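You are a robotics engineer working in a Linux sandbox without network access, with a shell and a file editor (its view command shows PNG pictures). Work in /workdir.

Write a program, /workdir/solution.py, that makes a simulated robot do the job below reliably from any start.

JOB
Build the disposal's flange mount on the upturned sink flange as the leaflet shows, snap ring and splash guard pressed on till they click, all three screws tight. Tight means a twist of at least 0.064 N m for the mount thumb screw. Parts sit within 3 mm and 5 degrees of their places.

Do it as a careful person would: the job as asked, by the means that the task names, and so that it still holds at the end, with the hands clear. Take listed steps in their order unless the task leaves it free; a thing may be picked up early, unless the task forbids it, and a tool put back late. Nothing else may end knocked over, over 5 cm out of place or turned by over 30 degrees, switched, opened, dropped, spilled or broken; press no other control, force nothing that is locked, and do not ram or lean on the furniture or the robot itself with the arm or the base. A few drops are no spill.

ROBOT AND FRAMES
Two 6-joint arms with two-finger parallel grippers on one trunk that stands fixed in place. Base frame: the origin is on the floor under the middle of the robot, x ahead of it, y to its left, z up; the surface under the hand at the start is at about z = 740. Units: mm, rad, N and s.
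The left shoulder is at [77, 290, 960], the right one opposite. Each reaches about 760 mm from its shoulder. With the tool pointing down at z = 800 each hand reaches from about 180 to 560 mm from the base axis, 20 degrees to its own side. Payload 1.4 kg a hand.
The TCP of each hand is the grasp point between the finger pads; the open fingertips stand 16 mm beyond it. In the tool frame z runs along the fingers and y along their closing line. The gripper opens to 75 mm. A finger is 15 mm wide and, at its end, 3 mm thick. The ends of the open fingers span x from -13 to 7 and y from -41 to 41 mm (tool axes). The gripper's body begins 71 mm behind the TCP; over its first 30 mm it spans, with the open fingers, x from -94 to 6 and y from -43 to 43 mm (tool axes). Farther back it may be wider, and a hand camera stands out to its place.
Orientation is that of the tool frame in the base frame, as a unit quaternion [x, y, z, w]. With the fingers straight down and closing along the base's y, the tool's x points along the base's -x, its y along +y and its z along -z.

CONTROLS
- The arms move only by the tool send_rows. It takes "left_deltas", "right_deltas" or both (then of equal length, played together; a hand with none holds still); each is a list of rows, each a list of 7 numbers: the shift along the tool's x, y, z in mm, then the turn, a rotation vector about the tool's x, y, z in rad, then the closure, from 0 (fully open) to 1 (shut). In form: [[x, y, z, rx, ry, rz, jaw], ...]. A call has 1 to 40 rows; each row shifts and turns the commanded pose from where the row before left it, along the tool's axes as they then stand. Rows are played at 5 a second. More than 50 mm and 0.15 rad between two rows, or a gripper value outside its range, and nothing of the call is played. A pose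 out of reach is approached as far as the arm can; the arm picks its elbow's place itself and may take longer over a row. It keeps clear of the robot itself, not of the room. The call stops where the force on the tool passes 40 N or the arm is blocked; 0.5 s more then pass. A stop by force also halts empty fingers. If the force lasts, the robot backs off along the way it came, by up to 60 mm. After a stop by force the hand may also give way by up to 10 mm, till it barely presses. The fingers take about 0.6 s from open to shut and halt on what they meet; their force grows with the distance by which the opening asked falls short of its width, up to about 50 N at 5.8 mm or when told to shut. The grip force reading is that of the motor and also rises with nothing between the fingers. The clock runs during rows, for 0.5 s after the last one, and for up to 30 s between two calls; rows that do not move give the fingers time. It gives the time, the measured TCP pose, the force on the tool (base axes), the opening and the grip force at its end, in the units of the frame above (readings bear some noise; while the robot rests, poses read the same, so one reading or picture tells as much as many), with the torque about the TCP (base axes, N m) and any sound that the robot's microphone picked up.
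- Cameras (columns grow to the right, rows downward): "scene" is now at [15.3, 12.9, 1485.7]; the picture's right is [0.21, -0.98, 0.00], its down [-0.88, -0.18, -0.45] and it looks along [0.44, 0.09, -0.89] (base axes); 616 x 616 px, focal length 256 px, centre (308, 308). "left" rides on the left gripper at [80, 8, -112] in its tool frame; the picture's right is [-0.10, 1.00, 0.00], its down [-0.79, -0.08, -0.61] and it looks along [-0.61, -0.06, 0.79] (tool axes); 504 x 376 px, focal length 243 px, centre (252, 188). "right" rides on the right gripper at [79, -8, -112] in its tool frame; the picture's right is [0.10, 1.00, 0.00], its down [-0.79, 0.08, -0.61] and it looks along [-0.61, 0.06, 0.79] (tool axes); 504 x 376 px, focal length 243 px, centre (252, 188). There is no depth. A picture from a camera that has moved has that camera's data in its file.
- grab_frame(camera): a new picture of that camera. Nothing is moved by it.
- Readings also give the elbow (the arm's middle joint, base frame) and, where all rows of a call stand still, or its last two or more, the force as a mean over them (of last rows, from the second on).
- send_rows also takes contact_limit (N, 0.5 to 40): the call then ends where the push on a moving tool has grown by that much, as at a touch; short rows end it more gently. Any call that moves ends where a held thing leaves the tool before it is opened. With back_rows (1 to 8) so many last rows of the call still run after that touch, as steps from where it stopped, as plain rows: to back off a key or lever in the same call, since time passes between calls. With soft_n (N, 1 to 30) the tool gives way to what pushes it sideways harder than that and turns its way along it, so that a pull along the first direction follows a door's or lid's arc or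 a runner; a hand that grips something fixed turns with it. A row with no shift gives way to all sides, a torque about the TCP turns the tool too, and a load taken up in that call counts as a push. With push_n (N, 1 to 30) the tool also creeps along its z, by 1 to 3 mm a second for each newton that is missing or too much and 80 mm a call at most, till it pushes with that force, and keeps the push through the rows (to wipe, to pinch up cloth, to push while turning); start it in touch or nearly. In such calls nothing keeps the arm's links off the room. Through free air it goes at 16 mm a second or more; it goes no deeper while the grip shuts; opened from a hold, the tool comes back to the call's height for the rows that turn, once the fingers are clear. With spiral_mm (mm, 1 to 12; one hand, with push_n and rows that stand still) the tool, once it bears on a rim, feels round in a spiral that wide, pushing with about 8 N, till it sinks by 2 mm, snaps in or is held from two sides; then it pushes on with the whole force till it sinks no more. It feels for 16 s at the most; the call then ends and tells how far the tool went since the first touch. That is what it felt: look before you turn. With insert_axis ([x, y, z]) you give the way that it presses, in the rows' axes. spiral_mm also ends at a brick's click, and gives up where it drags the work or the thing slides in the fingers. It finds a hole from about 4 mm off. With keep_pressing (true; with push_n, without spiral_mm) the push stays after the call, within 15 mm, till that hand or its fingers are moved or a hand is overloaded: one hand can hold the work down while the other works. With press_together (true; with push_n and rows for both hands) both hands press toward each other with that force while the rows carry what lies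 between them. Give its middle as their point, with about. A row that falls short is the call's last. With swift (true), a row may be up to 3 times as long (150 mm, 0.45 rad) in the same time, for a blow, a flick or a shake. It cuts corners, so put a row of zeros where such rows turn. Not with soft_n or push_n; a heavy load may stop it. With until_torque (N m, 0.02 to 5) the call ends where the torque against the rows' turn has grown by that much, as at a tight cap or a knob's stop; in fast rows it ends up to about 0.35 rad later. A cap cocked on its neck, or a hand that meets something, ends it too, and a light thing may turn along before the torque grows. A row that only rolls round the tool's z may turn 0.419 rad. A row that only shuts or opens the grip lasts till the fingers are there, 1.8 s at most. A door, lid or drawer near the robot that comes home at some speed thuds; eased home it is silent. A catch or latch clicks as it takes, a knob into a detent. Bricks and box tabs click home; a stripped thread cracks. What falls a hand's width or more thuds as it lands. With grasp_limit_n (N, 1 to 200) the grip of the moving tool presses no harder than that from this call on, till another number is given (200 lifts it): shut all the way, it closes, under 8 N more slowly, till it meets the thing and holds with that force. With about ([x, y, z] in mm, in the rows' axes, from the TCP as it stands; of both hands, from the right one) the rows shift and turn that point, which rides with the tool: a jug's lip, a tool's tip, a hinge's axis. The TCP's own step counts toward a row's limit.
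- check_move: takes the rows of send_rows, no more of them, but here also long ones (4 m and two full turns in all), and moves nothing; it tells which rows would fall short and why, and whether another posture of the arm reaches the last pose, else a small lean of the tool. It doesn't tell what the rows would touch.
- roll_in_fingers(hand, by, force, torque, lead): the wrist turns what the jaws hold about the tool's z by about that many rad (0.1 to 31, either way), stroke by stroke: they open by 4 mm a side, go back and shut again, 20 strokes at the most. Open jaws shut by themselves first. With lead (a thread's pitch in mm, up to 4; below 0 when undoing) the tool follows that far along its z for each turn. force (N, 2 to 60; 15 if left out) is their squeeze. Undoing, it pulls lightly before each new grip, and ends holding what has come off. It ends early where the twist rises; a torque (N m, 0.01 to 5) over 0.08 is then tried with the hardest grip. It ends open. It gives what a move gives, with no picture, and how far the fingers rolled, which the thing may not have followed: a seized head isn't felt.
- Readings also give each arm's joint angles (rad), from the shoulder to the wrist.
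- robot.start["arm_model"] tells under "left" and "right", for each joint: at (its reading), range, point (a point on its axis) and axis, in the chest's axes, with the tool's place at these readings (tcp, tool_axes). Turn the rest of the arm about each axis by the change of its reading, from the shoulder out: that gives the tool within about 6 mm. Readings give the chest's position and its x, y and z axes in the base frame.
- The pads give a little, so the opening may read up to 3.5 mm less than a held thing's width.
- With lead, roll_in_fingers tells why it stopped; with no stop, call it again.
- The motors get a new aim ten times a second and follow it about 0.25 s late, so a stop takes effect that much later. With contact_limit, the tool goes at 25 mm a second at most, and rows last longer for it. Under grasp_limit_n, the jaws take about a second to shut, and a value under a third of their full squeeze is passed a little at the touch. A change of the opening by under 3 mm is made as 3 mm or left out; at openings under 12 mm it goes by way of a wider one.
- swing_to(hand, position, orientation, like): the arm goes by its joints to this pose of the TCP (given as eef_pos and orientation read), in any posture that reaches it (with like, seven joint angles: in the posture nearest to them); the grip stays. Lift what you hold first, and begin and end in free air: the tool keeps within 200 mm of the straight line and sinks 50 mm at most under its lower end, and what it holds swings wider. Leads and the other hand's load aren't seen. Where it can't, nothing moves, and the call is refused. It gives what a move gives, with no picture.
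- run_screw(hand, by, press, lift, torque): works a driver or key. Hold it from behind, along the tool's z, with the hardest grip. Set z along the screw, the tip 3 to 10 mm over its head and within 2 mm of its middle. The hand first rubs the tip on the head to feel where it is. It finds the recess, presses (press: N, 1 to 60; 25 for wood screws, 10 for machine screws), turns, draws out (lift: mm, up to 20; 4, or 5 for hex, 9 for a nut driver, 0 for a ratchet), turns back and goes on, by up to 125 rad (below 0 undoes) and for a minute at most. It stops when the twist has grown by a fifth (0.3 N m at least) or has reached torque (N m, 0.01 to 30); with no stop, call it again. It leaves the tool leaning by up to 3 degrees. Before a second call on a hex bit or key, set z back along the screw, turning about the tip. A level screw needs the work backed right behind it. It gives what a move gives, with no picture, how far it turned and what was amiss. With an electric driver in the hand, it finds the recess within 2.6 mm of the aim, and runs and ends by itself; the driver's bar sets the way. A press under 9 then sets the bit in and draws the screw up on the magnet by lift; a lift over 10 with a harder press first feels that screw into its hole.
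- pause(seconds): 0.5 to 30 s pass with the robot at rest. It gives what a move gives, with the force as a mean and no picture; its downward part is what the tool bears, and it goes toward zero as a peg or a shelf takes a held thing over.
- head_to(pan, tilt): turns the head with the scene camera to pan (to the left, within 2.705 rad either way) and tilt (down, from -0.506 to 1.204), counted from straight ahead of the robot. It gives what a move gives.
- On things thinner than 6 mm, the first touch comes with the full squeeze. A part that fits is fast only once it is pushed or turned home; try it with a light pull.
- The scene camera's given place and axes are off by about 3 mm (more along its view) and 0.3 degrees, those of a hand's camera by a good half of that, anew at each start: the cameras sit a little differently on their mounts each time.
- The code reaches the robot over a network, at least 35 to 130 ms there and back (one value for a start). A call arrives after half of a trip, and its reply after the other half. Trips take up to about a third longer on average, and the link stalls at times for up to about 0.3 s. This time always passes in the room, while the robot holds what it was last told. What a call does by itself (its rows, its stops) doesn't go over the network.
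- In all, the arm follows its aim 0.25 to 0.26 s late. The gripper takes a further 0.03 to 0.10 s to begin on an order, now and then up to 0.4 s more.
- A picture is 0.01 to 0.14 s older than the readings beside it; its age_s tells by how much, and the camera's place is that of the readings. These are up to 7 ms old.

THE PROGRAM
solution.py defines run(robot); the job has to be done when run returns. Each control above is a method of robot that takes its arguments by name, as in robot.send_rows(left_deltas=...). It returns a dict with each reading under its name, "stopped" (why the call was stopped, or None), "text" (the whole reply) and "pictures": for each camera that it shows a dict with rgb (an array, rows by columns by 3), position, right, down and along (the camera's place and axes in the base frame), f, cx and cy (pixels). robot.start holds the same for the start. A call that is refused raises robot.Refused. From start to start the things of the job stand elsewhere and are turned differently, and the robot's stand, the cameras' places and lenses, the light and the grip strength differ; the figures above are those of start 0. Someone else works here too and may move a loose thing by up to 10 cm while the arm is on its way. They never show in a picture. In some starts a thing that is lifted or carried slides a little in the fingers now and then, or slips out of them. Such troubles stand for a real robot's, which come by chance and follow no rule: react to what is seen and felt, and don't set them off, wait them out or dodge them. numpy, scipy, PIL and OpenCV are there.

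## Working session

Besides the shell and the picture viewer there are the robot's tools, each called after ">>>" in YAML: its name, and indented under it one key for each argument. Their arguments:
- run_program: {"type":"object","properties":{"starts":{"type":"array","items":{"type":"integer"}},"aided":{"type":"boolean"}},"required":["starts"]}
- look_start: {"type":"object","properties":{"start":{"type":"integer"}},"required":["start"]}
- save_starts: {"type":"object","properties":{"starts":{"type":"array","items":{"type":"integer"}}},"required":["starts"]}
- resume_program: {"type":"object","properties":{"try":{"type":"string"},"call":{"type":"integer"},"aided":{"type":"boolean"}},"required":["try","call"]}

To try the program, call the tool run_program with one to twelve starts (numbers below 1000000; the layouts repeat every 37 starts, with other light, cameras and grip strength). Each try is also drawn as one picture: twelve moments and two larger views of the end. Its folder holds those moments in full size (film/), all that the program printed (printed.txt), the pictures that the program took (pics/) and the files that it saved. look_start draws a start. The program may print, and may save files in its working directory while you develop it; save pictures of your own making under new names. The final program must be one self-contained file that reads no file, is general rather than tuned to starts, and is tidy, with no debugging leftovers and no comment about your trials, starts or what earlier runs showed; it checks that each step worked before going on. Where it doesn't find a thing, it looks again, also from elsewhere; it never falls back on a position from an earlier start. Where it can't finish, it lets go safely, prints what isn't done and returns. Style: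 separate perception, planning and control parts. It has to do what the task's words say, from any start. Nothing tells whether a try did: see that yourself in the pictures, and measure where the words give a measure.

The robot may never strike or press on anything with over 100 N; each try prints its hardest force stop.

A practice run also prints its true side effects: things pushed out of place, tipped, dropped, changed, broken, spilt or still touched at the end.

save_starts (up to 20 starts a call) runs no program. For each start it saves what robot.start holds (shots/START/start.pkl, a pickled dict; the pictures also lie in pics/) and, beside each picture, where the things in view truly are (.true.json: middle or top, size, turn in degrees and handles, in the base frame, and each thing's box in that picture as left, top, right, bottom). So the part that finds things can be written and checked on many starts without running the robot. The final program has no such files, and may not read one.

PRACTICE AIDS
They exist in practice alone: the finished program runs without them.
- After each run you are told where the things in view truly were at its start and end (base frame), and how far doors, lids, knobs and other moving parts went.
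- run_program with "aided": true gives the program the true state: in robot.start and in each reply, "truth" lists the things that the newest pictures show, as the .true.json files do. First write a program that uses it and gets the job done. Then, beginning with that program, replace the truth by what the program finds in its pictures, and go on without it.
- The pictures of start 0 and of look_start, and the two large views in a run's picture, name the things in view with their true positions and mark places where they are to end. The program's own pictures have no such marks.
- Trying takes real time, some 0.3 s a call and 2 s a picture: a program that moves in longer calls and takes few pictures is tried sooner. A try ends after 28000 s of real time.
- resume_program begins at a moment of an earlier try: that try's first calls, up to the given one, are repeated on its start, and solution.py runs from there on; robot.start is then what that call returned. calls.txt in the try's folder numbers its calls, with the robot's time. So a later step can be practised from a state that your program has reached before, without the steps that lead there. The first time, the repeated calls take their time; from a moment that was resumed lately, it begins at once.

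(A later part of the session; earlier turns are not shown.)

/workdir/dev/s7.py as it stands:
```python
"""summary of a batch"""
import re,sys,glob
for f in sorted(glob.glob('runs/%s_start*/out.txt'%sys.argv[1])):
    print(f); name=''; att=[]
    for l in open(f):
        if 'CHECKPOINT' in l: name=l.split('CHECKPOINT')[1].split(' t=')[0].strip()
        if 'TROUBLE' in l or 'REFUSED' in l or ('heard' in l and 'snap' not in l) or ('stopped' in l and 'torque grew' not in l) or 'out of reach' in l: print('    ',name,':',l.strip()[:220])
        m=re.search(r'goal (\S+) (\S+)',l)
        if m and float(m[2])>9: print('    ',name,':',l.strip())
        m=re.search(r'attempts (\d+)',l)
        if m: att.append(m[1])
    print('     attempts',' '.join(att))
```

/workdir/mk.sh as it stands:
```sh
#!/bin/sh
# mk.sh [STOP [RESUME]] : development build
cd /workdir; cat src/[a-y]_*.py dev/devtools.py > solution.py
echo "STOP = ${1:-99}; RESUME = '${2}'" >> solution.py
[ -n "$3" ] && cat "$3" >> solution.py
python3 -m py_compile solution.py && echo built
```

>>> run_program:
  starts: [134,135,136,137,138,139,140,141,142,143,144,145]
  aided: false

```text
start 134: the program ran to its end; ended at 1811 s after 1009 calls; force stops 0; side effects: none; picture: runs/054_start134/film.png
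truly, at the start (base frame, mm): upturned sink flange middle [421.0, 88.0, 777.0], turned -78.0 degrees; fiber gasket middle [438.0, 358.0, 760.0], turned 102.0 degrees; backup ring middle [595.0, 333.0, 750.0], turned 4.0 degrees; mounting ring middle [571.0, -142.0, 752.0], turned -88.0 degrees; snap ring middle [340.0, -125.0, 759.0], turned 38.0 degrees; mount thumb screw middle [361.0, -263.0, 773.0], turned -88.0 degrees; mount thumb screw middle [411.0, -262.0, 773.0], turned -88.0 degrees; mount thumb screw middle [461.0, -260.0, 773.0], turned -88.0 degrees; splash guard middle [526.0, -256.0, 754.0], turned -88.0 degrees; mounting ring tray middle [484.0, -185.0, 751.0], turned -88.0 degrees; backup ring tray middle [501.0, 359.0, 746.0], turned -88.0 degrees
truly, at the end (base frame, mm): upturned sink flange middle [422.0, 88.0, 777.0], turned -78.0 degrees; fiber gasket middle [424.0, 80.0, 782.0], turned -77.0 degrees; backup ring middle [422.0, 88.0, 783.0], turned -50.0 degrees; mounting ring middle [418.0, 93.0, 788.0], turned 42.0 degrees; snap ring middle [422.0, 87.0, 804.0], turned -78.0 degrees; mount thumb screw middle [478.0, 100.0, 807.0], turned -59.0 degrees; mount thumb screw middle [405.0, 34.0, 807.0], turned -133.0 degrees; mount thumb screw middle [384.0, 131.0, 807.0], turned 122.0 degrees; splash guard middle [422.0, 88.0, 817.0], turned -33.0 degrees; backup ring tray middle [501.0, 359.0, 746.0], turned -88.0 degrees; mounting ring tray middle [484.0, -185.0, 751.0], turned -88.0 degrees

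start 135: the program ran to its end; ended at 1618 s after 914 calls; force stops 0; side effects: none; picture: runs/054_start135/film.png
truly, at the start (base frame, mm): upturned sink flange middle [445.0, 88.0, 777.0], turned -92.0 degrees; fiber gasket middle [388.0, 319.0, 758.0], turned -144.0 degrees; backup ring middle [600.0, 371.0, 750.0], turned 177.0 degrees; mounting ring middle [600.0, -173.0, 752.0], turned -87.0 degrees; snap ring middle [457.0, -135.0, 759.0], turned -23.0 degrees; mount thumb screw middle [394.0, -300.0, 773.0], turned -87.0 degrees; mount thumb screw middle [444.0, -297.0, 773.0], turned -87.0 degrees; mount thumb screw middle [494.0, -294.0, 773.0], turned -87.0 degrees; splash guard middle [558.0, -288.0, 754.0], turned -87.0 degrees; mounting ring tray middle [514.0, -218.0, 751.0], turned -87.0 degrees; backup ring tray middle [520.0, 360.0, 746.0], turned -97.0 degrees
truly, at the end (base frame, mm): upturned sink flange middle [445.0, 89.0, 777.0], turned -92.0 degrees; fiber gasket middle [446.0, 81.0, 782.0], turned -93.0 degrees; backup ring middle [445.0, 89.0, 783.0], turned 80.0 degrees; mounting ring middle [442.0, 94.0, 788.0], turned 29.0 degrees; snap ring middle [445.0, 88.0, 804.0], turned -92.0 degrees; mount thumb screw middle [502.0, 87.0, 807.0], turned 123.0 degrees; mount thumb screw middle [417.0, 138.0, 807.0], turned -110.0 degrees; mount thumb screw middle [416.0, 39.0, 807.0], turned 23.0 degrees; splash guard middle [445.0, 89.0, 817.0], turned -2.0 degrees; backup ring tray middle [520.0, 360.0, 746.0], turned -97.0 degrees; mounting ring tray middle [514.0, -218.0, 751.0], turned -87.0 degrees

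start 136: the program ran to its end; ended at 1596 s after 905 calls; force stops 0; side effects: none; picture: runs/054_start136/film.png
truly, at the start (base frame, mm): upturned sink flange middle [403.0, 94.0, 777.0], turned 103.0 degrees; fiber gasket middle [321.0, 349.0, 760.0], turned 27.0 degrees; backup ring middle [503.0, 363.0, 750.0], turned -89.0 degrees; mounting ring middle [523.0, -200.0, 752.0], turned -97.0 degrees; snap ring middle [350.0, -146.0, 759.0], turned -1.0 degrees; mount thumb screw middle [296.0, -287.0, 773.0], turned -97.0 degrees; mount thumb screw middle [346.0, -293.0, 773.0], turned -97.0 degrees; mount thumb screw middle [395.0, -300.0, 773.0], turned -97.0 degrees; splash guard middle [460.0, -306.0, 754.0], turned -97.0 degrees; mounting ring tray middle [430.0, -228.0, 751.0], turned -97.0 degrees; backup ring tray middle [428.0, 361.0, 746.0], turned -89.0 degrees; flange mount leaflet middle [749.0, -167.0, 873.0], turned -85.0 degrees
truly, at the end (base frame, mm): upturned sink flange middle [403.0, 94.0, 777.0], turned 103.0 degrees; fiber gasket middle [402.0, 102.0, 782.0], turned 104.0 degrees; backup ring middle [404.0, 95.0, 783.0], turned -50.0 degrees; mounting ring middle [406.0, 100.0, 788.0], turned -18.0 degrees; snap ring middle [403.0, 95.0, 804.0], turned 104.0 degrees; mount thumb screw middle [441.0, 51.0, 807.0], turned 169.0 degrees; mount thumb screw middle [421.0, 148.0, 807.0], turned -129.0 degrees; mount thumb screw middle [348.0, 82.0, 807.0], turned 6.0 degrees; splash guard middle [403.0, 94.0, 817.0], turned -166.0 degrees; backup ring tray middle [428.0, 361.0, 746.0], turned -89.0 degrees; mounting ring tray middle [430.0, -228.0, 751.0], turned -97.0 degrees

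start 137: the program ran to its end; ended at 1604 s after 984 calls; force stops 0; side effects: none; picture: runs/054_start137/film.png
truly, at the start (base frame, mm): upturned sink flange middle [390.0, 103.0, 777.0], turned -95.0 degrees; fiber gasket middle [310.0, 367.0, 760.0], turned -94.0 degrees; backup ring middle [468.0, 364.0, 750.0], turned -94.0 degrees; mounting ring middle [463.0, -159.0, 752.0], turned -87.0 degrees; snap ring middle [228.0, -187.0, 759.0], turned -31.0 degrees; mount thumb screw middle [256.0, -286.0, 773.0], turned -87.0 degrees; mount thumb screw middle [306.0, -283.0, 773.0], turned -87.0 degrees; mount thumb screw middle [356.0, -280.0, 773.0], turned -87.0 degrees; splash guard middle [421.0, -274.0, 754.0], turned -87.0 degrees; mounting ring tray middle [377.0, -204.0, 751.0], turned -87.0 degrees; backup ring tray middle [394.0, 369.0, 746.0], turned -94.0 degrees; flange mount leaflet middle [720.0, -164.0, 873.0], turned -92.0 degrees
truly, at the end (base frame, mm): upturned sink flange middle [390.0, 103.0, 777.0], turned -95.0 degrees; fiber gasket middle [390.0, 96.0, 782.0], turned -95.0 degrees; backup ring middle [391.0, 104.0, 783.0], turned -90.0 degrees; mounting ring middle [387.0, 109.0, 788.0], turned 26.0 degrees; snap ring middle [390.0, 103.0, 804.0], turned -95.0 degrees; mount thumb screw middle [447.0, 99.0, 807.0], turned 143.0 degrees; mount thumb screw middle [365.0, 154.0, 807.0], turned -100.0 degrees; mount thumb screw middle [359.0, 55.0, 807.0], turned 21.0 degrees; splash guard middle [390.0, 103.0, 817.0], turned 175.0 degrees; backup ring tray middle [394.0, 369.0, 746.0], turned -94.0 degrees; mounting ring tray middle [377.0, -204.0, 751.0], turned -87.0 degrees

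start 138: the program ran to its end; ended at 1577 s after 893 calls; force stops 0; side effects: none; picture: runs/054_start138/film.png
truly, at the start (base frame, mm): upturned sink flange middle [413.0, 91.0, 777.0], turned -86.0 degrees; fiber gasket middle [326.0, 456.0, 760.0], turned -66.0 degrees; backup ring middle [492.0, 358.0, 750.0], turned -94.0 degrees; mounting ring middle [457.0, -204.0, 752.0], turned -94.0 degrees; snap ring middle [275.0, -211.0, 756.0], turned 10.0 degrees; mount thumb screw middle [236.0, -304.0, 773.0], turned -94.0 degrees; mount thumb screw middle [286.0, -307.0, 773.0], turned -94.0 degrees; mount thumb screw middle [336.0, -311.0, 773.0], turned -94.0 degrees; splash guard middle [401.0, -313.0, 754.0], turned -94.0 degrees; mounting ring tray middle [366.0, -238.0, 751.0], turned -94.0 degrees; backup ring tray middle [417.0, 363.0, 746.0], turned -94.0 degrees; flange mount leaflet middle [716.0, -146.0, 873.0], turned -87.0 degrees
truly, at the end (base frame, mm): upturned sink flange middle [414.0, 91.0, 777.0], turned -86.0 degrees; fiber gasket middle [415.0, 83.0, 782.0], turned -85.0 degrees; backup ring middle [414.0, 92.0, 783.0], turned -36.0 degrees; mounting ring middle [411.0, 97.0, 788.0], turned 33.0 degrees; snap ring middle [414.0, 91.0, 804.0], turned -86.0 degrees; mount thumb screw middle [471.0, 95.0, 807.0], turned -141.0 degrees; mount thumb screw middle [388.0, 41.0, 807.0], turned 90.0 degrees; mount thumb screw middle [383.0, 139.0, 807.0], turned -13.0 degrees; splash guard middle [414.0, 91.0, 817.0], turned 94.0 degrees; mounting ring tray middle [366.0, -238.0, 751.0], turned -94.0 degrees; backup ring tray middle [417.0, 363.0, 746.0], turned -94.0 degrees

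start 139: the program ran to its end; ended at 1661 s after 965 calls; force stops 0; side effects: none; picture: runs/054_start139/film.png
truly, at the start (base frame, mm): upturned sink flange middle [465.0, 97.0, 777.0], turned -86.0 degrees; fiber gasket middle [351.0, 341.0, 760.0], turned -93.0 degrees; backup ring middle [563.0, 403.0, 750.0], turned 49.0 degrees; mounting ring middle [565.0, -155.0, 752.0], turned -92.0 degrees; snap ring middle [320.0, -114.0, 759.0], turned -159.0 degrees; mount thumb screw middle [347.0, -261.0, 773.0], turned -92.0 degrees; mount thumb screw middle [397.0, -263.0, 773.0], turned -92.0 degrees; mount thumb screw middle [447.0, -266.0, 773.0], turned -92.0 degrees; splash guard middle [512.0, -266.0, 754.0], turned -92.0 degrees; mounting ring tray middle [475.0, -192.0, 751.0], turned -92.0 degrees; backup ring tray middle [473.0, 361.0, 746.0], turned -93.0 degrees
truly, at the end (base frame, mm): upturned sink flange middle [423.0, 78.0, 777.0], turned -86.0 degrees; fiber gasket middle [424.0, 70.0, 782.0], turned -85.0 degrees; backup ring middle [423.0, 79.0, 783.0], turned 16.0 degrees; mounting ring middle [419.0, 85.0, 788.0], turned 34.0 degrees; snap ring middle [423.0, 78.0, 804.0], turned -87.0 degrees; mount thumb screw middle [480.0, 83.0, 807.0], turned 172.0 degrees; mount thumb screw middle [398.0, 28.0, 807.0], turned 82.0 degrees; mount thumb screw middle [391.0, 127.0, 807.0], turned -22.0 degrees; splash guard middle [423.0, 78.0, 817.0], turned 51.0 degrees; backup ring tray middle [473.0, 361.0, 746.0], turned -93.0 degrees; mounting ring tray middle [475.0, -192.0, 751.0], turned -92.0 degrees

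start 140: the program ran to its end; ended at 1556 s after 953 calls; force stops 0; side effects: none; picture: runs/054_start140/film.png
truly, at the start (base frame, mm): upturned sink flange middle [317.0, 77.0, 777.0], turned 81.0 degrees; fiber gasket middle [294.0, 376.0, 760.0], turned 123.0 degrees; backup ring middle [464.0, 344.0, 750.0], turned -94.0 degrees; mounting ring middle [469.0, -166.0, 752.0], turned -91.0 degrees; snap ring middle [232.0, -185.0, 759.0], turned -97.0 degrees; mount thumb screw middle [254.0, -277.0, 773.0], turned -91.0 degrees; mount thumb screw middle [304.0, -278.0, 773.0], turned -91.0 degrees; mount thumb screw middle [354.0, -279.0, 773.0], turned -91.0 degrees; splash guard middle [419.0, -278.0, 754.0], turned -91.0 degrees; mounting ring tray middle [380.0, -205.0, 751.0], turned -91.0 degrees; backup ring tray middle [389.0, 349.0, 746.0], turned -94.0 degrees
truly, at the end (base frame, mm): upturned sink flange middle [318.0, 77.0, 777.0], turned 81.0 degrees; fiber gasket middle [319.0, 84.0, 782.0], turned 80.0 degrees; backup ring middle [318.0, 78.0, 783.0], turned 179.0 degrees; mounting ring middle [320.0, 72.0, 788.0], turned -160.0 degrees; snap ring middle [318.0, 78.0, 804.0], turned 80.0 degrees; mount thumb screw middle [262.0, 88.0, 807.0], turned -117.0 degrees; mount thumb screw middle [355.0, 121.0, 807.0], turned -42.0 degrees; mount thumb screw middle [337.0, 24.0, 807.0], turned 4.0 degrees; splash guard middle [318.0, 77.0, 817.0], turned 81.0 degrees; backup ring tray middle [389.0, 349.0, 746.0], turned -94.0 degrees; mounting ring tray middle [380.0, -205.0, 751.0], turned -91.0 degrees

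start 141: the program ran to its end; ended at 1903 s after 1141 calls; force stops 0; side effects: none; picture: runs/054_start141/film.png
truly, at the start (base frame, mm): upturned sink flange middle [377.0, 92.0, 777.0], turned -15.0 degrees; fiber gasket middle [334.0, 358.0, 760.0], turned 99.0 degrees; backup ring middle [550.0, 404.0, 750.0], turned 165.0 degrees; mounting ring middle [482.0, -130.0, 752.0], turned -177.0 degrees; snap ring middle [276.0, -117.0, 759.0], turned 35.0 degrees; mount thumb screw middle [282.0, -268.0, 773.0], turned -90.0 degrees; mount thumb screw middle [332.0, -268.0, 773.0], turned -90.0 degrees; mount thumb screw middle [382.0, -268.0, 773.0], turned -90.0 degrees; splash guard middle [447.0, -266.0, 754.0], turned -90.0 degrees; mounting ring tray middle [407.0, -193.0, 751.0], turned -90.0 degrees; backup ring tray middle [460.0, 367.0, 746.0], turned -88.0 degrees; flange mount leaflet middle [735.0, -159.0, 873.0], turned -93.0 degrees
truly, at the end (base frame, mm): upturned sink flange middle [377.0, 92.0, 777.0], turned -15.0 degrees; fiber gasket middle [385.0, 90.0, 782.0], turned -12.0 degrees; backup ring middle [378.0, 92.0, 783.0], turned 115.0 degrees; mounting ring middle [379.0, 98.0, 788.0], turned -16.0 degrees; snap ring middle [378.0, 92.0, 804.0], turned -15.0 degrees; mount thumb screw middle [417.0, 50.0, 807.0], turned 3.0 degrees; mount thumb screw middle [393.0, 146.0, 807.0], turned 30.0 degrees; mount thumb screw middle [322.0, 77.0, 807.0], turned -178.0 degrees; splash guard middle [377.0, 92.0, 817.0], turned -106.0 degrees; backup ring tray middle [460.0, 367.0, 746.0], turned -88.0 degrees; mounting ring tray middle [407.0, -193.0, 751.0], turned -90.0 degrees

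start 142: the program ran to its end; ended at 3659 s after 1745 calls; force stops 0; side effects: none; picture: runs/054_start142/film.png
truly, at the start (base frame, mm): upturned sink flange middle [465.0, 90.0, 777.0], turned 100.0 degrees; fiber gasket middle [329.0, 430.0, 759.0], turned 24.0 degrees; backup ring middle [513.0, 349.0, 750.0], turned -91.0 degrees; mounting ring middle [516.0, -153.0, 752.0], turned -17.0 degrees; snap ring middle [269.0, -140.0, 758.0], turned 171.0 degrees; mount thumb screw middle [303.0, -303.0, 773.0], turned -85.0 degrees; mount thumb screw middle [353.0, -299.0, 773.0], turned -85.0 degrees; mount thumb screw middle [403.0, -294.0, 773.0], turned -85.0 degrees; splash guard middle [467.0, -287.0, 754.0], turned -85.0 degrees; mounting ring tray middle [421.0, -218.0, 751.0], turned -85.0 degrees; backup ring tray middle [438.0, 350.0, 746.0], turned -91.0 degrees
truly, at the end (base frame, mm): upturned sink flange middle [432.0, 67.0, 777.0], turned 101.0 degrees; fiber gasket middle [432.0, 74.0, 782.0], turned 101.0 degrees; backup ring middle [433.0, 68.0, 783.0], turned -149.0 degrees; mounting ring middle [426.0, 67.0, 788.0], turned 101.0 degrees; snap ring middle [432.0, 68.0, 804.0], turned 102.0 degrees; mount thumb screw middle [470.0, 25.0, 807.0], turned 157.0 degrees; mount thumb screw middle [450.0, 122.0, 807.0], turned -143.0 degrees; mount thumb screw middle [376.0, 57.0, 807.0], turned -24.0 degrees; splash guard middle [432.0, 67.0, 817.0], turned 146.0 degrees; backup ring tray middle [438.0, 350.0, 746.0], turned -91.0 degrees; mounting ring tray middle [421.0, -218.0, 751.0], turned -85.0 degrees

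start 143: the program ran to its end; ended at 1595 s after 931 calls; force stops 0; side effects: none; picture: runs/054_start143/film.png
truly, at the start (base frame, mm): upturned sink flange middle [460.0, 30.0, 777.0], turned -90.0 degrees; fiber gasket middle [318.0, 390.0, 760.0], turned 49.0 degrees; backup ring middle [517.0, 316.0, 750.0], turned -93.0 degrees; mounting ring middle [510.0, -208.0, 752.0], turned -89.0 degrees; snap ring middle [262.0, -119.0, 754.0], turned -36.0 degrees; mount thumb screw middle [298.0, -327.0, 773.0], turned -89.0 degrees; mount thumb screw middle [348.0, -326.0, 773.0], turned -89.0 degrees; mount thumb screw middle [398.0, -325.0, 773.0], turned -89.0 degrees; splash guard middle [463.0, -322.0, 754.0], turned -89.0 degrees; mounting ring tray middle [422.0, -250.0, 751.0], turned -89.0 degrees; backup ring tray middle [442.0, 320.0, 746.0], turned -93.0 degrees; flange mount leaflet middle [761.0, -209.0, 873.0], turned -75.0 degrees
truly, at the end (base frame, mm): upturned sink flange middle [424.0, 52.0, 777.0], turned -87.0 degrees; fiber gasket middle [425.0, 44.0, 782.0], turned -86.0 degrees; backup ring middle [424.0, 53.0, 783.0], turned -123.0 degrees; mounting ring middle [420.0, 46.0, 788.0], turned 153.0 degrees; snap ring middle [424.0, 52.0, 804.0], turned -82.0 degrees; mount thumb screw middle [393.0, 100.0, 807.0], turned -132.0 degrees; mount thumb screw middle [480.0, 55.0, 807.0], turned 128.0 degrees; mount thumb screw middle [397.0, 1.0, 807.0], turned 155.0 degrees; splash guard middle [424.0, 52.0, 817.0], turned 94.0 degrees; mounting ring tray middle [422.0, -250.0, 751.0], turned -89.0 degrees; backup ring tray middle [442.0, 320.0, 746.0], turned -93.0 degrees

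start 144: the program ran to its end; ended at 1864 s after 1112 calls; force stops 0; side effects: none; picture: runs/054_start144/film.png
truly, at the start (base frame, mm): upturned sink flange middle [375.0, 73.0, 777.0], turned 168.0 degrees; fiber gasket middle [358.0, 425.0, 760.0], turned 7.0 degrees; backup ring middle [556.0, 328.0, 750.0], turned 151.0 degrees; mounting ring middle [511.0, -179.0, 752.0], turned -91.0 degrees; snap ring middle [276.0, -145.0, 759.0], turned -133.0 degrees; mount thumb screw middle [296.0, -290.0, 773.0], turned -91.0 degrees; mount thumb screw middle [346.0, -291.0, 773.0], turned -91.0 degrees; mount thumb screw middle [396.0, -292.0, 773.0], turned -91.0 degrees; splash guard middle [461.0, -291.0, 754.0], turned -91.0 degrees; mounting ring tray middle [422.0, -217.0, 751.0], turned -91.0 degrees; backup ring tray middle [464.0, 364.0, 746.0], turned -91.0 degrees; flange mount leaflet middle [772.0, -158.0, 873.0], turned -85.0 degrees
truly, at the end (base frame, mm): upturned sink flange middle [375.0, 73.0, 777.0], turned 168.0 degrees; fiber gasket middle [368.0, 75.0, 782.0], turned 169.0 degrees; backup ring middle [376.0, 74.0, 783.0], turned 115.0 degrees; mounting ring middle [371.0, 78.0, 788.0], turned 48.0 degrees; snap ring middle [374.0, 73.0, 804.0], turned 168.0 degrees; mount thumb screw middle [430.0, 91.0, 807.0], turned 81.0 degrees; mount thumb screw middle [364.0, 18.0, 807.0], turned -163.0 degrees; mount thumb screw middle [334.0, 112.0, 807.0], turned 77.0 degrees; splash guard middle [375.0, 73.0, 817.0], turned -147.0 degrees; mounting ring tray middle [422.0, -217.0, 751.0], turned -91.0 degrees; backup ring tray middle [464.0, 364.0, 746.0], turned -91.0 degrees

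start 145: the program ran to its end; ended at 1823 s after 1099 calls; force stops 0; side effects: none; picture: runs/054_start145/film.png
truly, at the start (base frame, mm): upturned sink flange middle [456.0, 28.0, 777.0], turned -94.0 degrees; fiber gasket middle [324.0, 248.0, 760.0], turned 105.0 degrees; backup ring middle [530.0, 296.0, 750.0], turned -95.0 degrees; mounting ring middle [518.0, -190.0, 752.0], turned -92.0 degrees; snap ring middle [323.0, -177.0, 757.0], turned 17.0 degrees; mount thumb screw middle [300.0, -296.0, 773.0], turned -92.0 degrees; mount thumb screw middle [350.0, -298.0, 773.0], turned -92.0 degrees; mount thumb screw middle [400.0, -300.0, 773.0], turned -92.0 degrees; splash guard middle [465.0, -301.0, 754.0], turned -92.0 degrees; mounting ring tray middle [428.0, -226.0, 751.0], turned -92.0 degrees; backup ring tray middle [455.0, 302.0, 746.0], turned -95.0 degrees
truly, at the end (base frame, mm): upturned sink flange middle [419.0, 51.0, 777.0], turned -91.0 degrees; fiber gasket middle [414.0, 45.0, 782.0], turned -134.0 degrees; backup ring middle [419.0, 51.0, 783.0], turned -116.0 degrees; mounting ring middle [425.0, 51.0, 788.0], turned -91.0 degrees; snap ring middle [419.0, 51.0, 804.0], turned -91.0 degrees; mount thumb screw middle [391.0, 100.0, 807.0], turned -4.0 degrees; mount thumb screw middle [475.0, 50.0, 807.0], turned 88.0 degrees; mount thumb screw middle [389.0, 2.0, 807.0], turned 179.0 degrees; splash guard middle [419.0, 51.0, 817.0], turned 180.0 degrees; backup ring tray middle [455.0, 302.0, 746.0], turned -95.0 degrees; mounting ring tray middle [428.0, -226.0, 751.0], turned -92.0 degrees
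```

```bash
cd /workdir; for s in 134 135 136 137 138 139 140 141 142 143 144 145; do d=runs/054_start$s; echo "== $s printed: $(cat $d/printed.txt | head -3) pics $(ls $d/pics | wc -l)"; grep -n -i -E "left the tool|stopped|heard|thud" $d/calls.txt | cut -c1-170 | grep -v "torque grew" | head -12; done; head -12 runs/054_start145/calls.txt | cut -c1-220; ls runs/054_start145/pics | head
```

```text
== 134 printed:  pics 372
== 135 printed:  pics 328
== 136 printed:  pics 326
== 137 printed:  pics 340
== 138 printed:  pics 328
== 139 printed:  pics 340
== 140 printed:  pics 340
== 141 printed:  pics 382
== 142 printed:  pics 760
== 143 printed:  pics 342
== 144 printed:  pics 376
== 145 printed:  pics 376
1 1.1 s pause
2 1.1 s grab_frame
3 3.0 s send_rows
4 3.8 s swing_to
5 4.9 s send_rows
6 6.4 s send_rows
7 7.4 s pause
8 8.5 s pause
9 8.5 s grab_frame
10 15.8 s send_rows
11 16.8 s pause
12 16.9 s grab_frame
000_left.json
000_left.png
000_right.json
000_right.png
000_scene.json
000_scene.png
002_left.json
002_left.png
010_left.json
010_left.png
```

```bash
cd /workdir && python3 - <<'EOF'
import glob,cv2,numpy as np
fs=sorted(glob.glob('runs/054_start145/pics/*.png'),key=lambda f:int(f.split('/')[-1].split('_')[0]))
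fs=[f for f in fs if 'scene' not in f]
print([f.split('/')[-1][:-4] for f in fs[:110]])
EOF
sed -n 60,260p runs/054_start145/calls.txt | awk '{printf "%s:%s:%s ", $1,$2,substr($4,1,4)}'
```

```text
['000_left', '000_right', '002_left', '010_left', '014_left', '018_left', '022_left', '025_left', '029_left', '033_left', '037_left', '041_left', '045_right', '052_right', '056_right', '061_right', '065_right', '068_right', '072_right', '076_right', '080_right', '084_right', '093_left', '117_left', '122_left', '128_left', '132_left', '138_left', '144_left', '150_left', '154_left', '162_left', '177_left', '180_left', '186_left', '189_left', '198_left', '203_left', '209_left', '214_left', '225_left', '228_left', '235_left', '240_left', '246_left', '249_left', '255_left', '260_left', '266_left', '270_left', '273_left', '280_left', '286_right', '292_right', '295_right', '299_right', '304_right', '309_right', '314_right', '317_right', '329_right', '332_right', '337_right', '341_right', '348_right', '351_right', '357_right', '362_right', '369_right', '379_right', '390_right', '398_right', '402_right', '407_right', '416_left', '428_left', '448_right', '453_right', '457_right', '461_right', '466_right', '471_right', '475_right', '478_right', '484_right', '492_left', '500_left', '507_left', '520_left', '528_left', '539_left', '545_left', '551_left', '558_left', '564_left', '570_left', '577_left', '584_left', '597_left', '605_left', '612_left', '615_left', '620_left', '626_left', '636_left', '640_left', '644_left', '652_right', '657_right', '660_right']
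60:96.0:paus 61:96.0:grab 62:103.3:send 63:104.3:paus 64:104.4:grab 65:111.3:send 66:112.3:paus 67:112.4:grab 68:120.7:send 69:121.4:swin 70:122.4:send 71:126.7:send 72:128.0:send 73:129.1:paus 74:129.1:grab 75:131.0:send 76:131.9:send 77:132.9:send 78:133.9:send 79:134.8:send 80:135.8:send 81:136.7:send 82:137.7:send 83:138.7:send 84:139.6:send 85:140.6:send 86:141.6:send 87:142.5:send 88:143.5:send 89:144.5:send 90:145.4:send 91:146.8:send 92:147.7:send 93:149.5:send 94:150.6:paus 95:150.6:grab 96:151.7:send 97:152.6:send 98:156.7:send 99:157.7:paus 100:157.8:grab 101:160.8:send 102:165.3:send 103:166.5:send 104:167.5:paus 105:167.6:grab 106:168.8:send 107:169.8:paus 108:169.9:grab 109:171.1:send 110:172.7:send 111:173.8:send 112:175.4:send 113:176.5:paus 114:176.5:grab 115:177.5:send 116:179.3:send 117:180.3:send 118:181.3:paus 119:181.4:grab 120:183.0:send 121:189.3:send 122:190.3:send 123:191.3:paus 124:191.4:grab 125:192.6:send 126:194.2:send 127:195.2:paus 128:195.3:grab 129:197.2:send 130:198.2:send 131:199.7:send 132:205.9:send 133:207.2:send 134:208.3:paus 135:208.3:grab 136:209.6:send 137:211.2:send 138:212.3:send 139:213.9:send 140:215.9:send 141:216.8:send 142:218.4:send 143:219.6:send 144:220.8:send 145:221.7:send 146:227.8:send 147:228.8:paus 148:228.8:grab 149:232.3:send 150:233.4:paus 151:233.4:grab 152:236.2:send 153:242.6:send 154:243.8:send 155:244.8:paus 156:244.9:grab 157:246.1:send 158:247.1:paus 159:247.2:grab 160:248.4:send 161:250.0:send 162:251.1:send 163:252.7:send 164:253.9:send 165:255.4:send 166:256.5:paus 167:256.5:grab 168:257.5:send 169:259.3:send 170:260.3:send 171:261.3:paus 172:261.4:grab 173:262.9:send 174:269.2:send 175:270.2:send 176:271.2:paus 177:271.3:grab 178:272.4:send 179:274.6:send 180:275.6:send 181:276.6:paus 182:276.7:grab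 183:278.0:send 184:279.5:send 185:280.7:send 186:282.2:send 187:283.4:send 188:285.0:send 189:286.1:send 190:287.7:send 191:288.7:paus 192:288.8:grab 193:290.5:send 194:291.5:paus 195:291.6:grab 196:293.8:send 197:294.8:send 198:296.4:send 199:297.5:send 200:298.6:paus 201:298.6:grab 202:299.8:send 203:300.7:send 204:307.5:send 205:308.6:paus 206:308.6:grab 207:310.3:send 208:314.2:send 209:315.3:send 210:316.4:paus 211:316.4:grab 212:317.6:send 213:318.7:paus 214:318.8:grab 215:320.0:send 216:321.6:send 217:322.7:send 218:324.3:send 219:325.4:paus 220:325.4:grab 221:326.4:send 222:328.2:send 223:329.1:send 224:330.2:paus 225:330.2:grab 226:333.5:send 227:336.3:send 228:337.3:send 229:338.3:paus 230:338.4:grab 231:339.7:send 232:341.3:send 233:342.3:paus 234:342.4:grab 235:344.2:send 236:345.3:paus 237:345.3:grab 238:347.6:send 239:348.6:send 240:350.1:send 241:351.3:send 242:352.4:paus 243:352.4:grab 244:353.8:send 245:359.4:send 246:360.1:swin 247:363.0:send 248:364.0:paus 249:364.1:grab 250:365.6:send 251:367.8:send 252:369.1:send 253:370.1:paus 254:370.2:grab 255:371.4:send 256:372.4:paus 257:372.5:grab 258:373.7:send 259:375.3:send 260:376.3:paus 
```

```bash
cd /workdir && cat > dev/vp.py <<'EOF'
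"""vp.py RUN COLS first last [scale]: sheet of raw pictures"""
import glob,cv2,numpy as np,sys
run,cols,a,b=sys.argv[1],*map(int,sys.argv[2:5]); sc=float(sys.argv[5]) if len(sys.argv)>5 else .6; step=int(sys.argv[6]) if len(sys.argv)>6 else 1
num=lambda f:int(f.split('/')[-1].split('_')[0])
fs=[f for f in sorted(glob.glob('runs/%s/pics/*.png'%run),key=num) if 'scene' not in f and a<=num(f)<=b][::step]
ims=[]
for f in fs:
    m=np.ascontiguousarray(cv2.resize(cv2.imread(f),None,fx=sc,fy=sc,interpolation=cv2.INTER_AREA)[::-1,::-1]); cv2.putText(m,f.split('/')[-1][:-4],(3,14),0,.5,(0,255,255),1,cv2.LINE_AA); ims.append(m)
while len(ims)%cols: ims.append(ims[0]*0)
cv2.imwrite('m.png',np.vstack([np.hstack(ims[i:i+cols]) for i in range(0,len(ims),cols)]))
EOF
python3 dev/vp.py 054_start145 4 117 280 0.7 1
```

```text
(no output)
```

View /workdir/m.png

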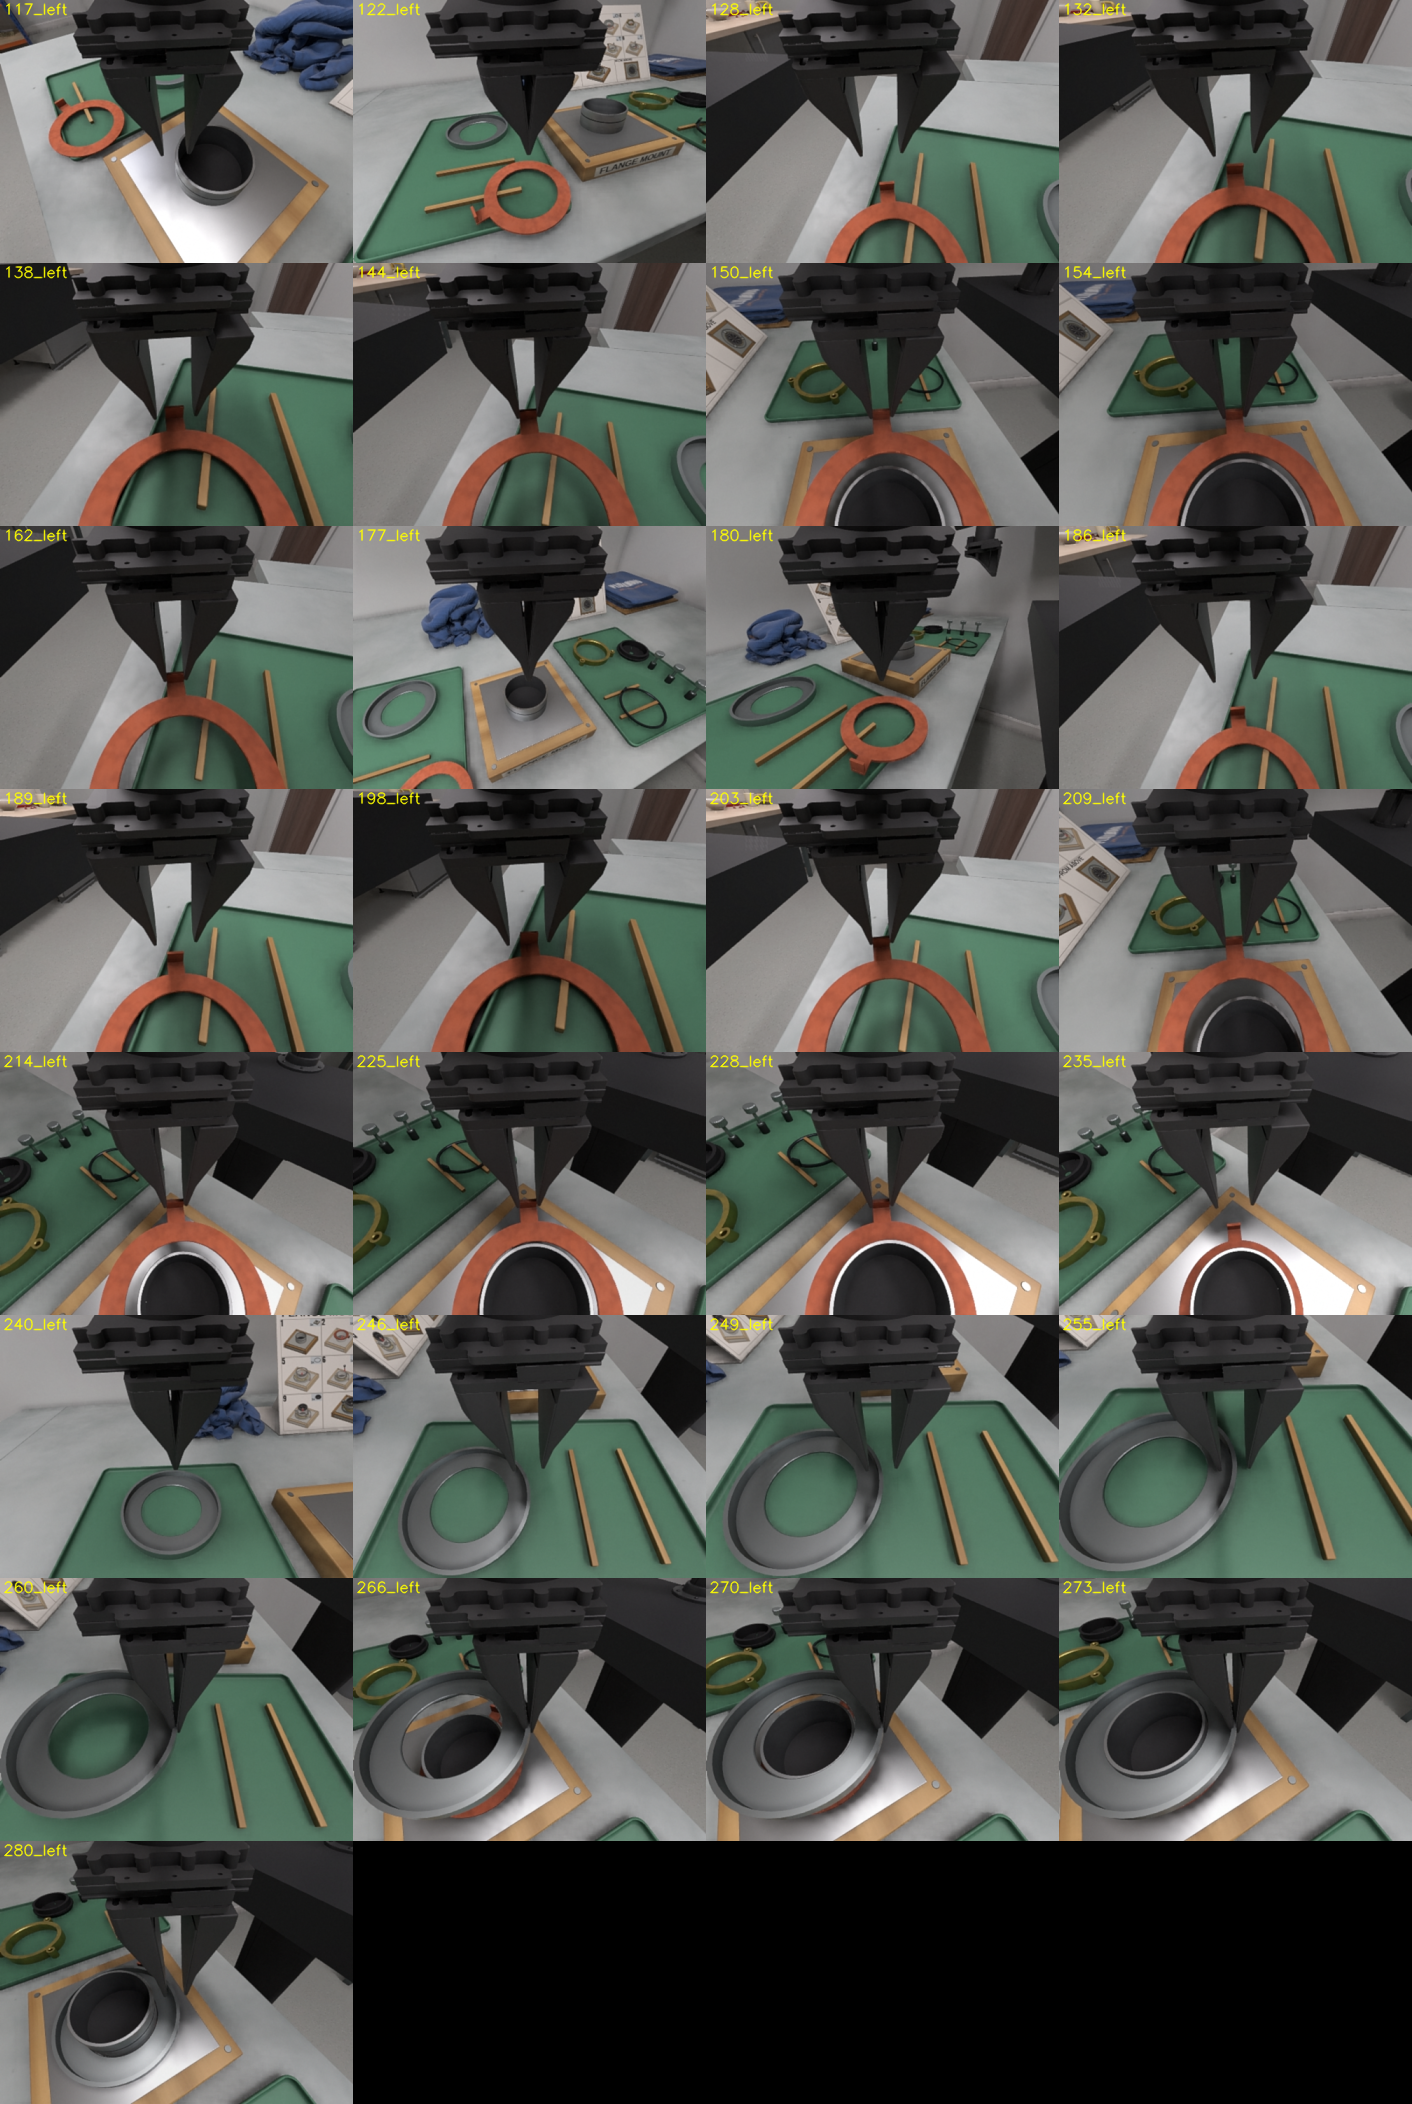

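```bash
cd /workdir && cp solution.py dev/final_054.py && ./mk.sh 7
```

```text
built
```

>>> run_program:
  starts: [145,143,142]
  aided: true

```text
start 145: the program ran to its end; ended at 549 s after 415 calls; force stops 0; side effects: none; picture: runs/055_start145/film.png
truly, at the start (base frame, mm): upturned sink flange middle [456.0, 28.0, 777.0], turned -94.0 degrees; fiber gasket middle [324.0, 248.0, 760.0], turned 105.0 degrees; backup ring middle [530.0, 296.0, 750.0], turned -95.0 degrees; mounting ring middle [518.0, -190.0, 752.0], turned -92.0 degrees; snap ring middle [323.0, -177.0, 757.0], turned 17.0 degrees; mount thumb screw middle [300.0, -296.0, 773.0], turned -92.0 degrees; mount thumb screw middle [350.0, -298.0, 773.0], turned -92.0 degrees; mount thumb screw middle [400.0, -300.0, 773.0], turned -92.0 degrees; splash guard middle [465.0, -301.0, 754.0], turned -92.0 degrees; mounting ring tray middle [428.0, -226.0, 751.0], turned -92.0 degrees; backup ring tray middle [455.0, 302.0, 746.0], turned -95.0 degrees
truly, at the end (base frame, mm): upturned sink flange middle [423.0, 50.0, 777.0], turned -90.0 degrees; fiber gasket middle [423.0, 43.0, 782.0], turned -90.0 degrees; backup ring middle [422.0, 49.0, 783.0], turned -109.0 degrees; mounting ring middle [429.0, 50.0, 788.0], turned -90.0 degrees; snap ring middle [423.0, 49.0, 804.0], turned -90.0 degrees; mount thumb screw middle [300.0, -296.0, 773.0], turned -92.0 degrees; mount thumb screw middle [350.0, -298.0, 773.0], turned -92.0 degrees; mount thumb screw middle [400.0, -300.0, 773.0], turned -92.0 degrees; splash guard middle [465.0, -301.0, 754.0], turned -92.0 degrees; backup ring tray middle [455.0, 302.0, 746.0], turned -95.0 degrees; mounting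 ring tray middle [428.0, -226.0, 751.0], turned -92.0 degrees

start 143: the program ran to its end; ended at 448 s after 346 calls; force stops 0; side effects: none; picture: runs/055_start143/film.png
truly, at the start (base frame, mm): upturned sink flange middle [460.0, 30.0, 777.0], turned -90.0 degrees; fiber gasket middle [318.0, 390.0, 760.0], turned 49.0 degrees; backup ring middle [517.0, 316.0, 750.0], turned -93.0 degrees; mounting ring middle [510.0, -208.0, 752.0], turned -89.0 degrees; snap ring middle [262.0, -119.0, 754.0], turned -36.0 degrees; mount thumb screw middle [298.0, -327.0, 773.0], turned -89.0 degrees; mount thumb screw middle [348.0, -326.0, 773.0], turned -89.0 degrees; mount thumb screw middle [398.0, -325.0, 773.0], turned -89.0 degrees; splash guard middle [463.0, -322.0, 754.0], turned -89.0 degrees; mounting ring tray middle [422.0, -250.0, 751.0], turned -89.0 degrees; backup ring tray middle [442.0, 320.0, 746.0], turned -93.0 degrees; flange mount leaflet middle [761.0, -209.0, 873.0], turned -75.0 degrees
truly, at the end (base frame, mm): upturned sink flange middle [422.0, 54.0, 777.0], turned -88.0 degrees; fiber gasket middle [423.0, 45.0, 782.0], turned -88.0 degrees; backup ring middle [423.0, 53.0, 783.0], turned -134.0 degrees; mounting ring middle [429.0, 54.0, 788.0], turned -88.0 degrees; snap ring middle [422.0, 53.0, 804.0], turned -85.0 degrees; mount thumb screw middle [298.0, -327.0, 773.0], turned -89.0 degrees; mount thumb screw middle [348.0, -326.0, 773.0], turned -89.0 degrees; mount thumb screw middle [398.0, -325.0, 773.0], turned -89.0 degrees; splash guard middle [463.0, -322.0, 754.0], turned -89.0 degrees; mounting ring tray middle [422.0, -250.0, 751.0], turned -89.0 degrees; backup ring tray middle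 [442.0, 320.0, 746.0], turned -93.0 degrees

start 142: the program ran to its end; ended at 490 s after 358 calls; force stops 0; side effects: none; picture: runs/055_start142/film.png
truly, at the start (base frame, mm): upturned sink flange middle [465.0, 90.0, 777.0], turned 100.0 degrees; fiber gasket middle [329.0, 430.0, 759.0], turned 24.0 degrees; backup ring middle [513.0, 349.0, 750.0], turned -91.0 degrees; mounting ring middle [516.0, -153.0, 752.0], turned -17.0 degrees; snap ring middle [269.0, -140.0, 758.0], turned 171.0 degrees; mount thumb screw middle [303.0, -303.0, 773.0], turned -85.0 degrees; mount thumb screw middle [353.0, -299.0, 773.0], turned -85.0 degrees; mount thumb screw middle [403.0, -294.0, 773.0], turned -85.0 degrees; splash guard middle [467.0, -287.0, 754.0], turned -85.0 degrees; mounting ring tray middle [421.0, -218.0, 751.0], turned -85.0 degrees; backup ring tray middle [438.0, 350.0, 746.0], turned -91.0 degrees
truly, at the end (base frame, mm): upturned sink flange middle [431.0, 67.0, 777.0], turned 101.0 degrees; fiber gasket middle [429.0, 74.0, 782.0], turned 101.0 degrees; backup ring middle [430.0, 66.0, 783.0], turned -124.0 degrees; mounting ring middle [433.0, 73.0, 788.0], turned -19.0 degrees; snap ring middle [431.0, 67.0, 804.0], turned 101.0 degrees; mount thumb screw middle [303.0, -303.0, 773.0], turned -85.0 degrees; mount thumb screw middle [353.0, -299.0, 773.0], turned -85.0 degrees; mount thumb screw middle [403.0, -294.0, 773.0], turned -85.0 degrees; splash guard middle [467.0, -287.0, 754.0], turned -85.0 degrees; backup ring tray middle [438.0, 350.0, 746.0], turned -91.0 degrees; mounting ring tray middle [421.0, -218.0, 751.0], turned -85.0 degrees
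```

```bash
cd /workdir && python3 dev/s7.py 055; awk '/CHECKPOINT put on the fiber/,/CHECKPOINT put on the backup/' runs/055_start145/out.txt | grep -v settle | cut -c1-220 | head -90
```

```text
runs/055_start142/out.txt
     attempts 1 1 1 1
runs/055_start143/out.txt
     attempts 1 1 1 1
runs/055_start145/out.txt
     put on the fiber gasket : 118    goal 315.0 10.45
     put on the fiber gasket : 131 TROUBLE the fiber gasket cannot be put on as it is held carry
     attempts 1 1 1 1
  65 CHECKPOINT put on the fiber gasket t=95
  65    pull [-38.97  22.5   -0.  ]
  72       board sup 0.95 merit 0.92 [461.1 28.3 740.2 | yaw -93.7 tilt 0.0,0.1] TRUE (456 28 740 y-94 t0)
  74    neck 4.8
  88    pulled [-39.13  21.73   0.22]
  93       board sup 0.92 merit 0.90 [428.2 50.4 740.7 | yaw -89.4 tilt 0.2,-0.1] TRUE (423 50 740 y-90 t0)
  97       sway [-0.8  0.2 -0.3]
  99       found fiber gasket sup 0.64 merit 0.64 [328.9 240.9 754.1 | yaw 0.0 tilt 0.2,-1.0] TRUE (326 240 752 y105 t1)
  99       profile 107 peak 0.35 rival -0.16
  99    plan left 1.7695592572384098 [73.9 0.0 20.2 | yaw 0.0 tilt -9.9,-0.0] turned False
 104       refit fiber gasket sup 0.80 first 0.80 share 0.48 [330.7 241.0 752.5 | yaw 104.5 tilt -2.6,-4.5] TRUE (326 240 752 y105 t1)
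 107       refit fiber gasket sup 0.75 first 0.75 share 0.52 [330.1 240.9 752.2 | yaw 104.4 tilt -2.6,-3.7] TRUE (326 240 752 y105 t1)
 113       refit fiber gasket sup 0.72 first 0.72 share 0.56 [330.0 240.6 751.9 | yaw 104.1 tilt -2.5,-3.9] TRUE (326 240 752 y105 t1)
 113    before grip miss [-0.72 -0.    0.83]
 114    gripped 14.9
 118       slid: free fit taken 0.14 0.87
 118       held fiber gasket open 14.6 sup 0.87 slid [ -5.2    0.9   36.52   1.94 -17.66   0.6 ] 
 118    goal 315.0 10.45
 123       held fiber gasket open 14.6 sup 0.76 slid [ 0.18  0.07 -0.17  0.39 -0.14  0.33] 
 131 TROUBLE the fiber gasket cannot be put on as it is held carry
 137       board sup 0.93 merit 0.93 [428.6 48.7 739.9 | yaw -89.5 tilt 0.3,-0.2] TRUE (423 50 740 y-90 t0)
 140       found fiber gasket sup 0.72 merit 0.72 [329.5 239.1 753.0 | yaw 0.0 tilt -0.1,-1.2] TRUE (324 237 752 y106 t1)
 140       profile 108 peak 0.58 rival -0.16
 140    plan left 2.102864032433986 [73.9 0.0 20.2 | yaw 0.0 tilt -9.9,-0.0] turned False
 145       refit fiber gasket sup 0.79 first 0.79 share 0.49 [329.4 237.4 752.6 | yaw 106.4 tilt -1.9,-4.4] TRUE (324 237 752 y106 t1)
 148       refit fiber gasket sup 0.76 first 0.76 share 0.54 [329.0 237.8 752.1 | yaw 106.3 tilt -2.2,-4.2] TRUE (324 237 752 y106 t1)
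 156       refit fiber gasket sup 0.73 first 0.73 share 0.56 [328.7 237.5 751.9 | yaw 106.2 tilt -1.9,-4.4] TRUE (324 237 752 y106 t1)
 156    before grip miss [-0.96 -0.31  1.92]
 164       refit fiber gasket sup 0.71 first 0.71 share 0.56 [328.9 237.3 751.8 | yaw 106.3 tilt -1.9,-4.4] TRUE (324 237 752 y106 t1)
 164    before grip miss [0.16 0.8  1.12]
 165    gripped 14.9
 169       slid: free fit taken 0.58 0.85
 169       held fiber gasket open 14.9 sup 0.85 slid [-3.48 -1.55 -0.33 -0.95  5.91 -0.67] 
 169    goal 0.0 0.0
 174       held fiber gasket open 14.6 sup 0.83 slid [ 0.43 -0.77  0.51 -1.29 -0.87 -0.92] TRUE (-2 2 101 y1 t2)
 174       board sup 0.96 merit 0.56 [426.2 49.0 740.3 | yaw -89.6 tilt -0.2,-0.0] TRUE (423 50 740 y-90 t0)
 184       held fiber gasket open 14.6 sup 0.76 slid [ 0.41 -0.74  0.59 -1.17 -1.   -0.84] TRUE (-1 2 78 y0 t2)
 184       track sup 0.96 share 0.37 key 0.96 [426.1 49.4 740.2 | yaw -89.5 tilt -0.2,-0.2] TRUE (423 50 740 y-90 t0)
 184    over [0.2 1.1 78.1 | yaw -0.2 tilt -0.0,0.3] f [-1.   1.3  0. ]
 194       held fiber gasket open 14.6 sup 0.75 slid [ 0.42 -0.67  0.6  -1.08 -1.03 -0.78] TRUE (-1 1 78 y-1 t2)
 194       track sup 0.97 share 0.37 key 0.98 [426.2 49.1 740.1 | yaw -89.5 tilt -0.3,-0.1] TRUE (423 50 740 y-90 t0)
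 194    over [0.1 0.6 78.3 | yaw -0.4 tilt 0.1,0.0] f [-0.4 -0.7 -0.2]
 197       held fiber gasket open 14.6 sup 0.85 slid [-0.23 -0.21  0.82 -0.35 -0.63 -0.66] TRUE (-1 0 65 y0 t2)
 197       track sup 0.95 share 0.45 key 0.98 [426.4 49.3 740.1 | yaw -89.6 tilt -0.3,-0.1] TRUE (423 50 740 y-90 t0)
 197    over [0.6 -0.3 64.6 | yaw -0.4 tilt 0.6,0.8] f [ 0.  -0.2  1.1]
 197    attempts 1
 203       board sup 0.96 merit 0.78 [426.6 49.0 740.1 | yaw -89.5 tilt -0.2,0.0] TRUE (423 50 740 y-90 t0)
 203       mounted fiber gasket sup 0.93 share 0.13 [-0.0 -0.0 32.9 | yaw -0.2 tilt 0.2,0.1] TRUE (-1 0 34 y0 t0)
 203 CHECKPOINT put on the backup ring t=279
```

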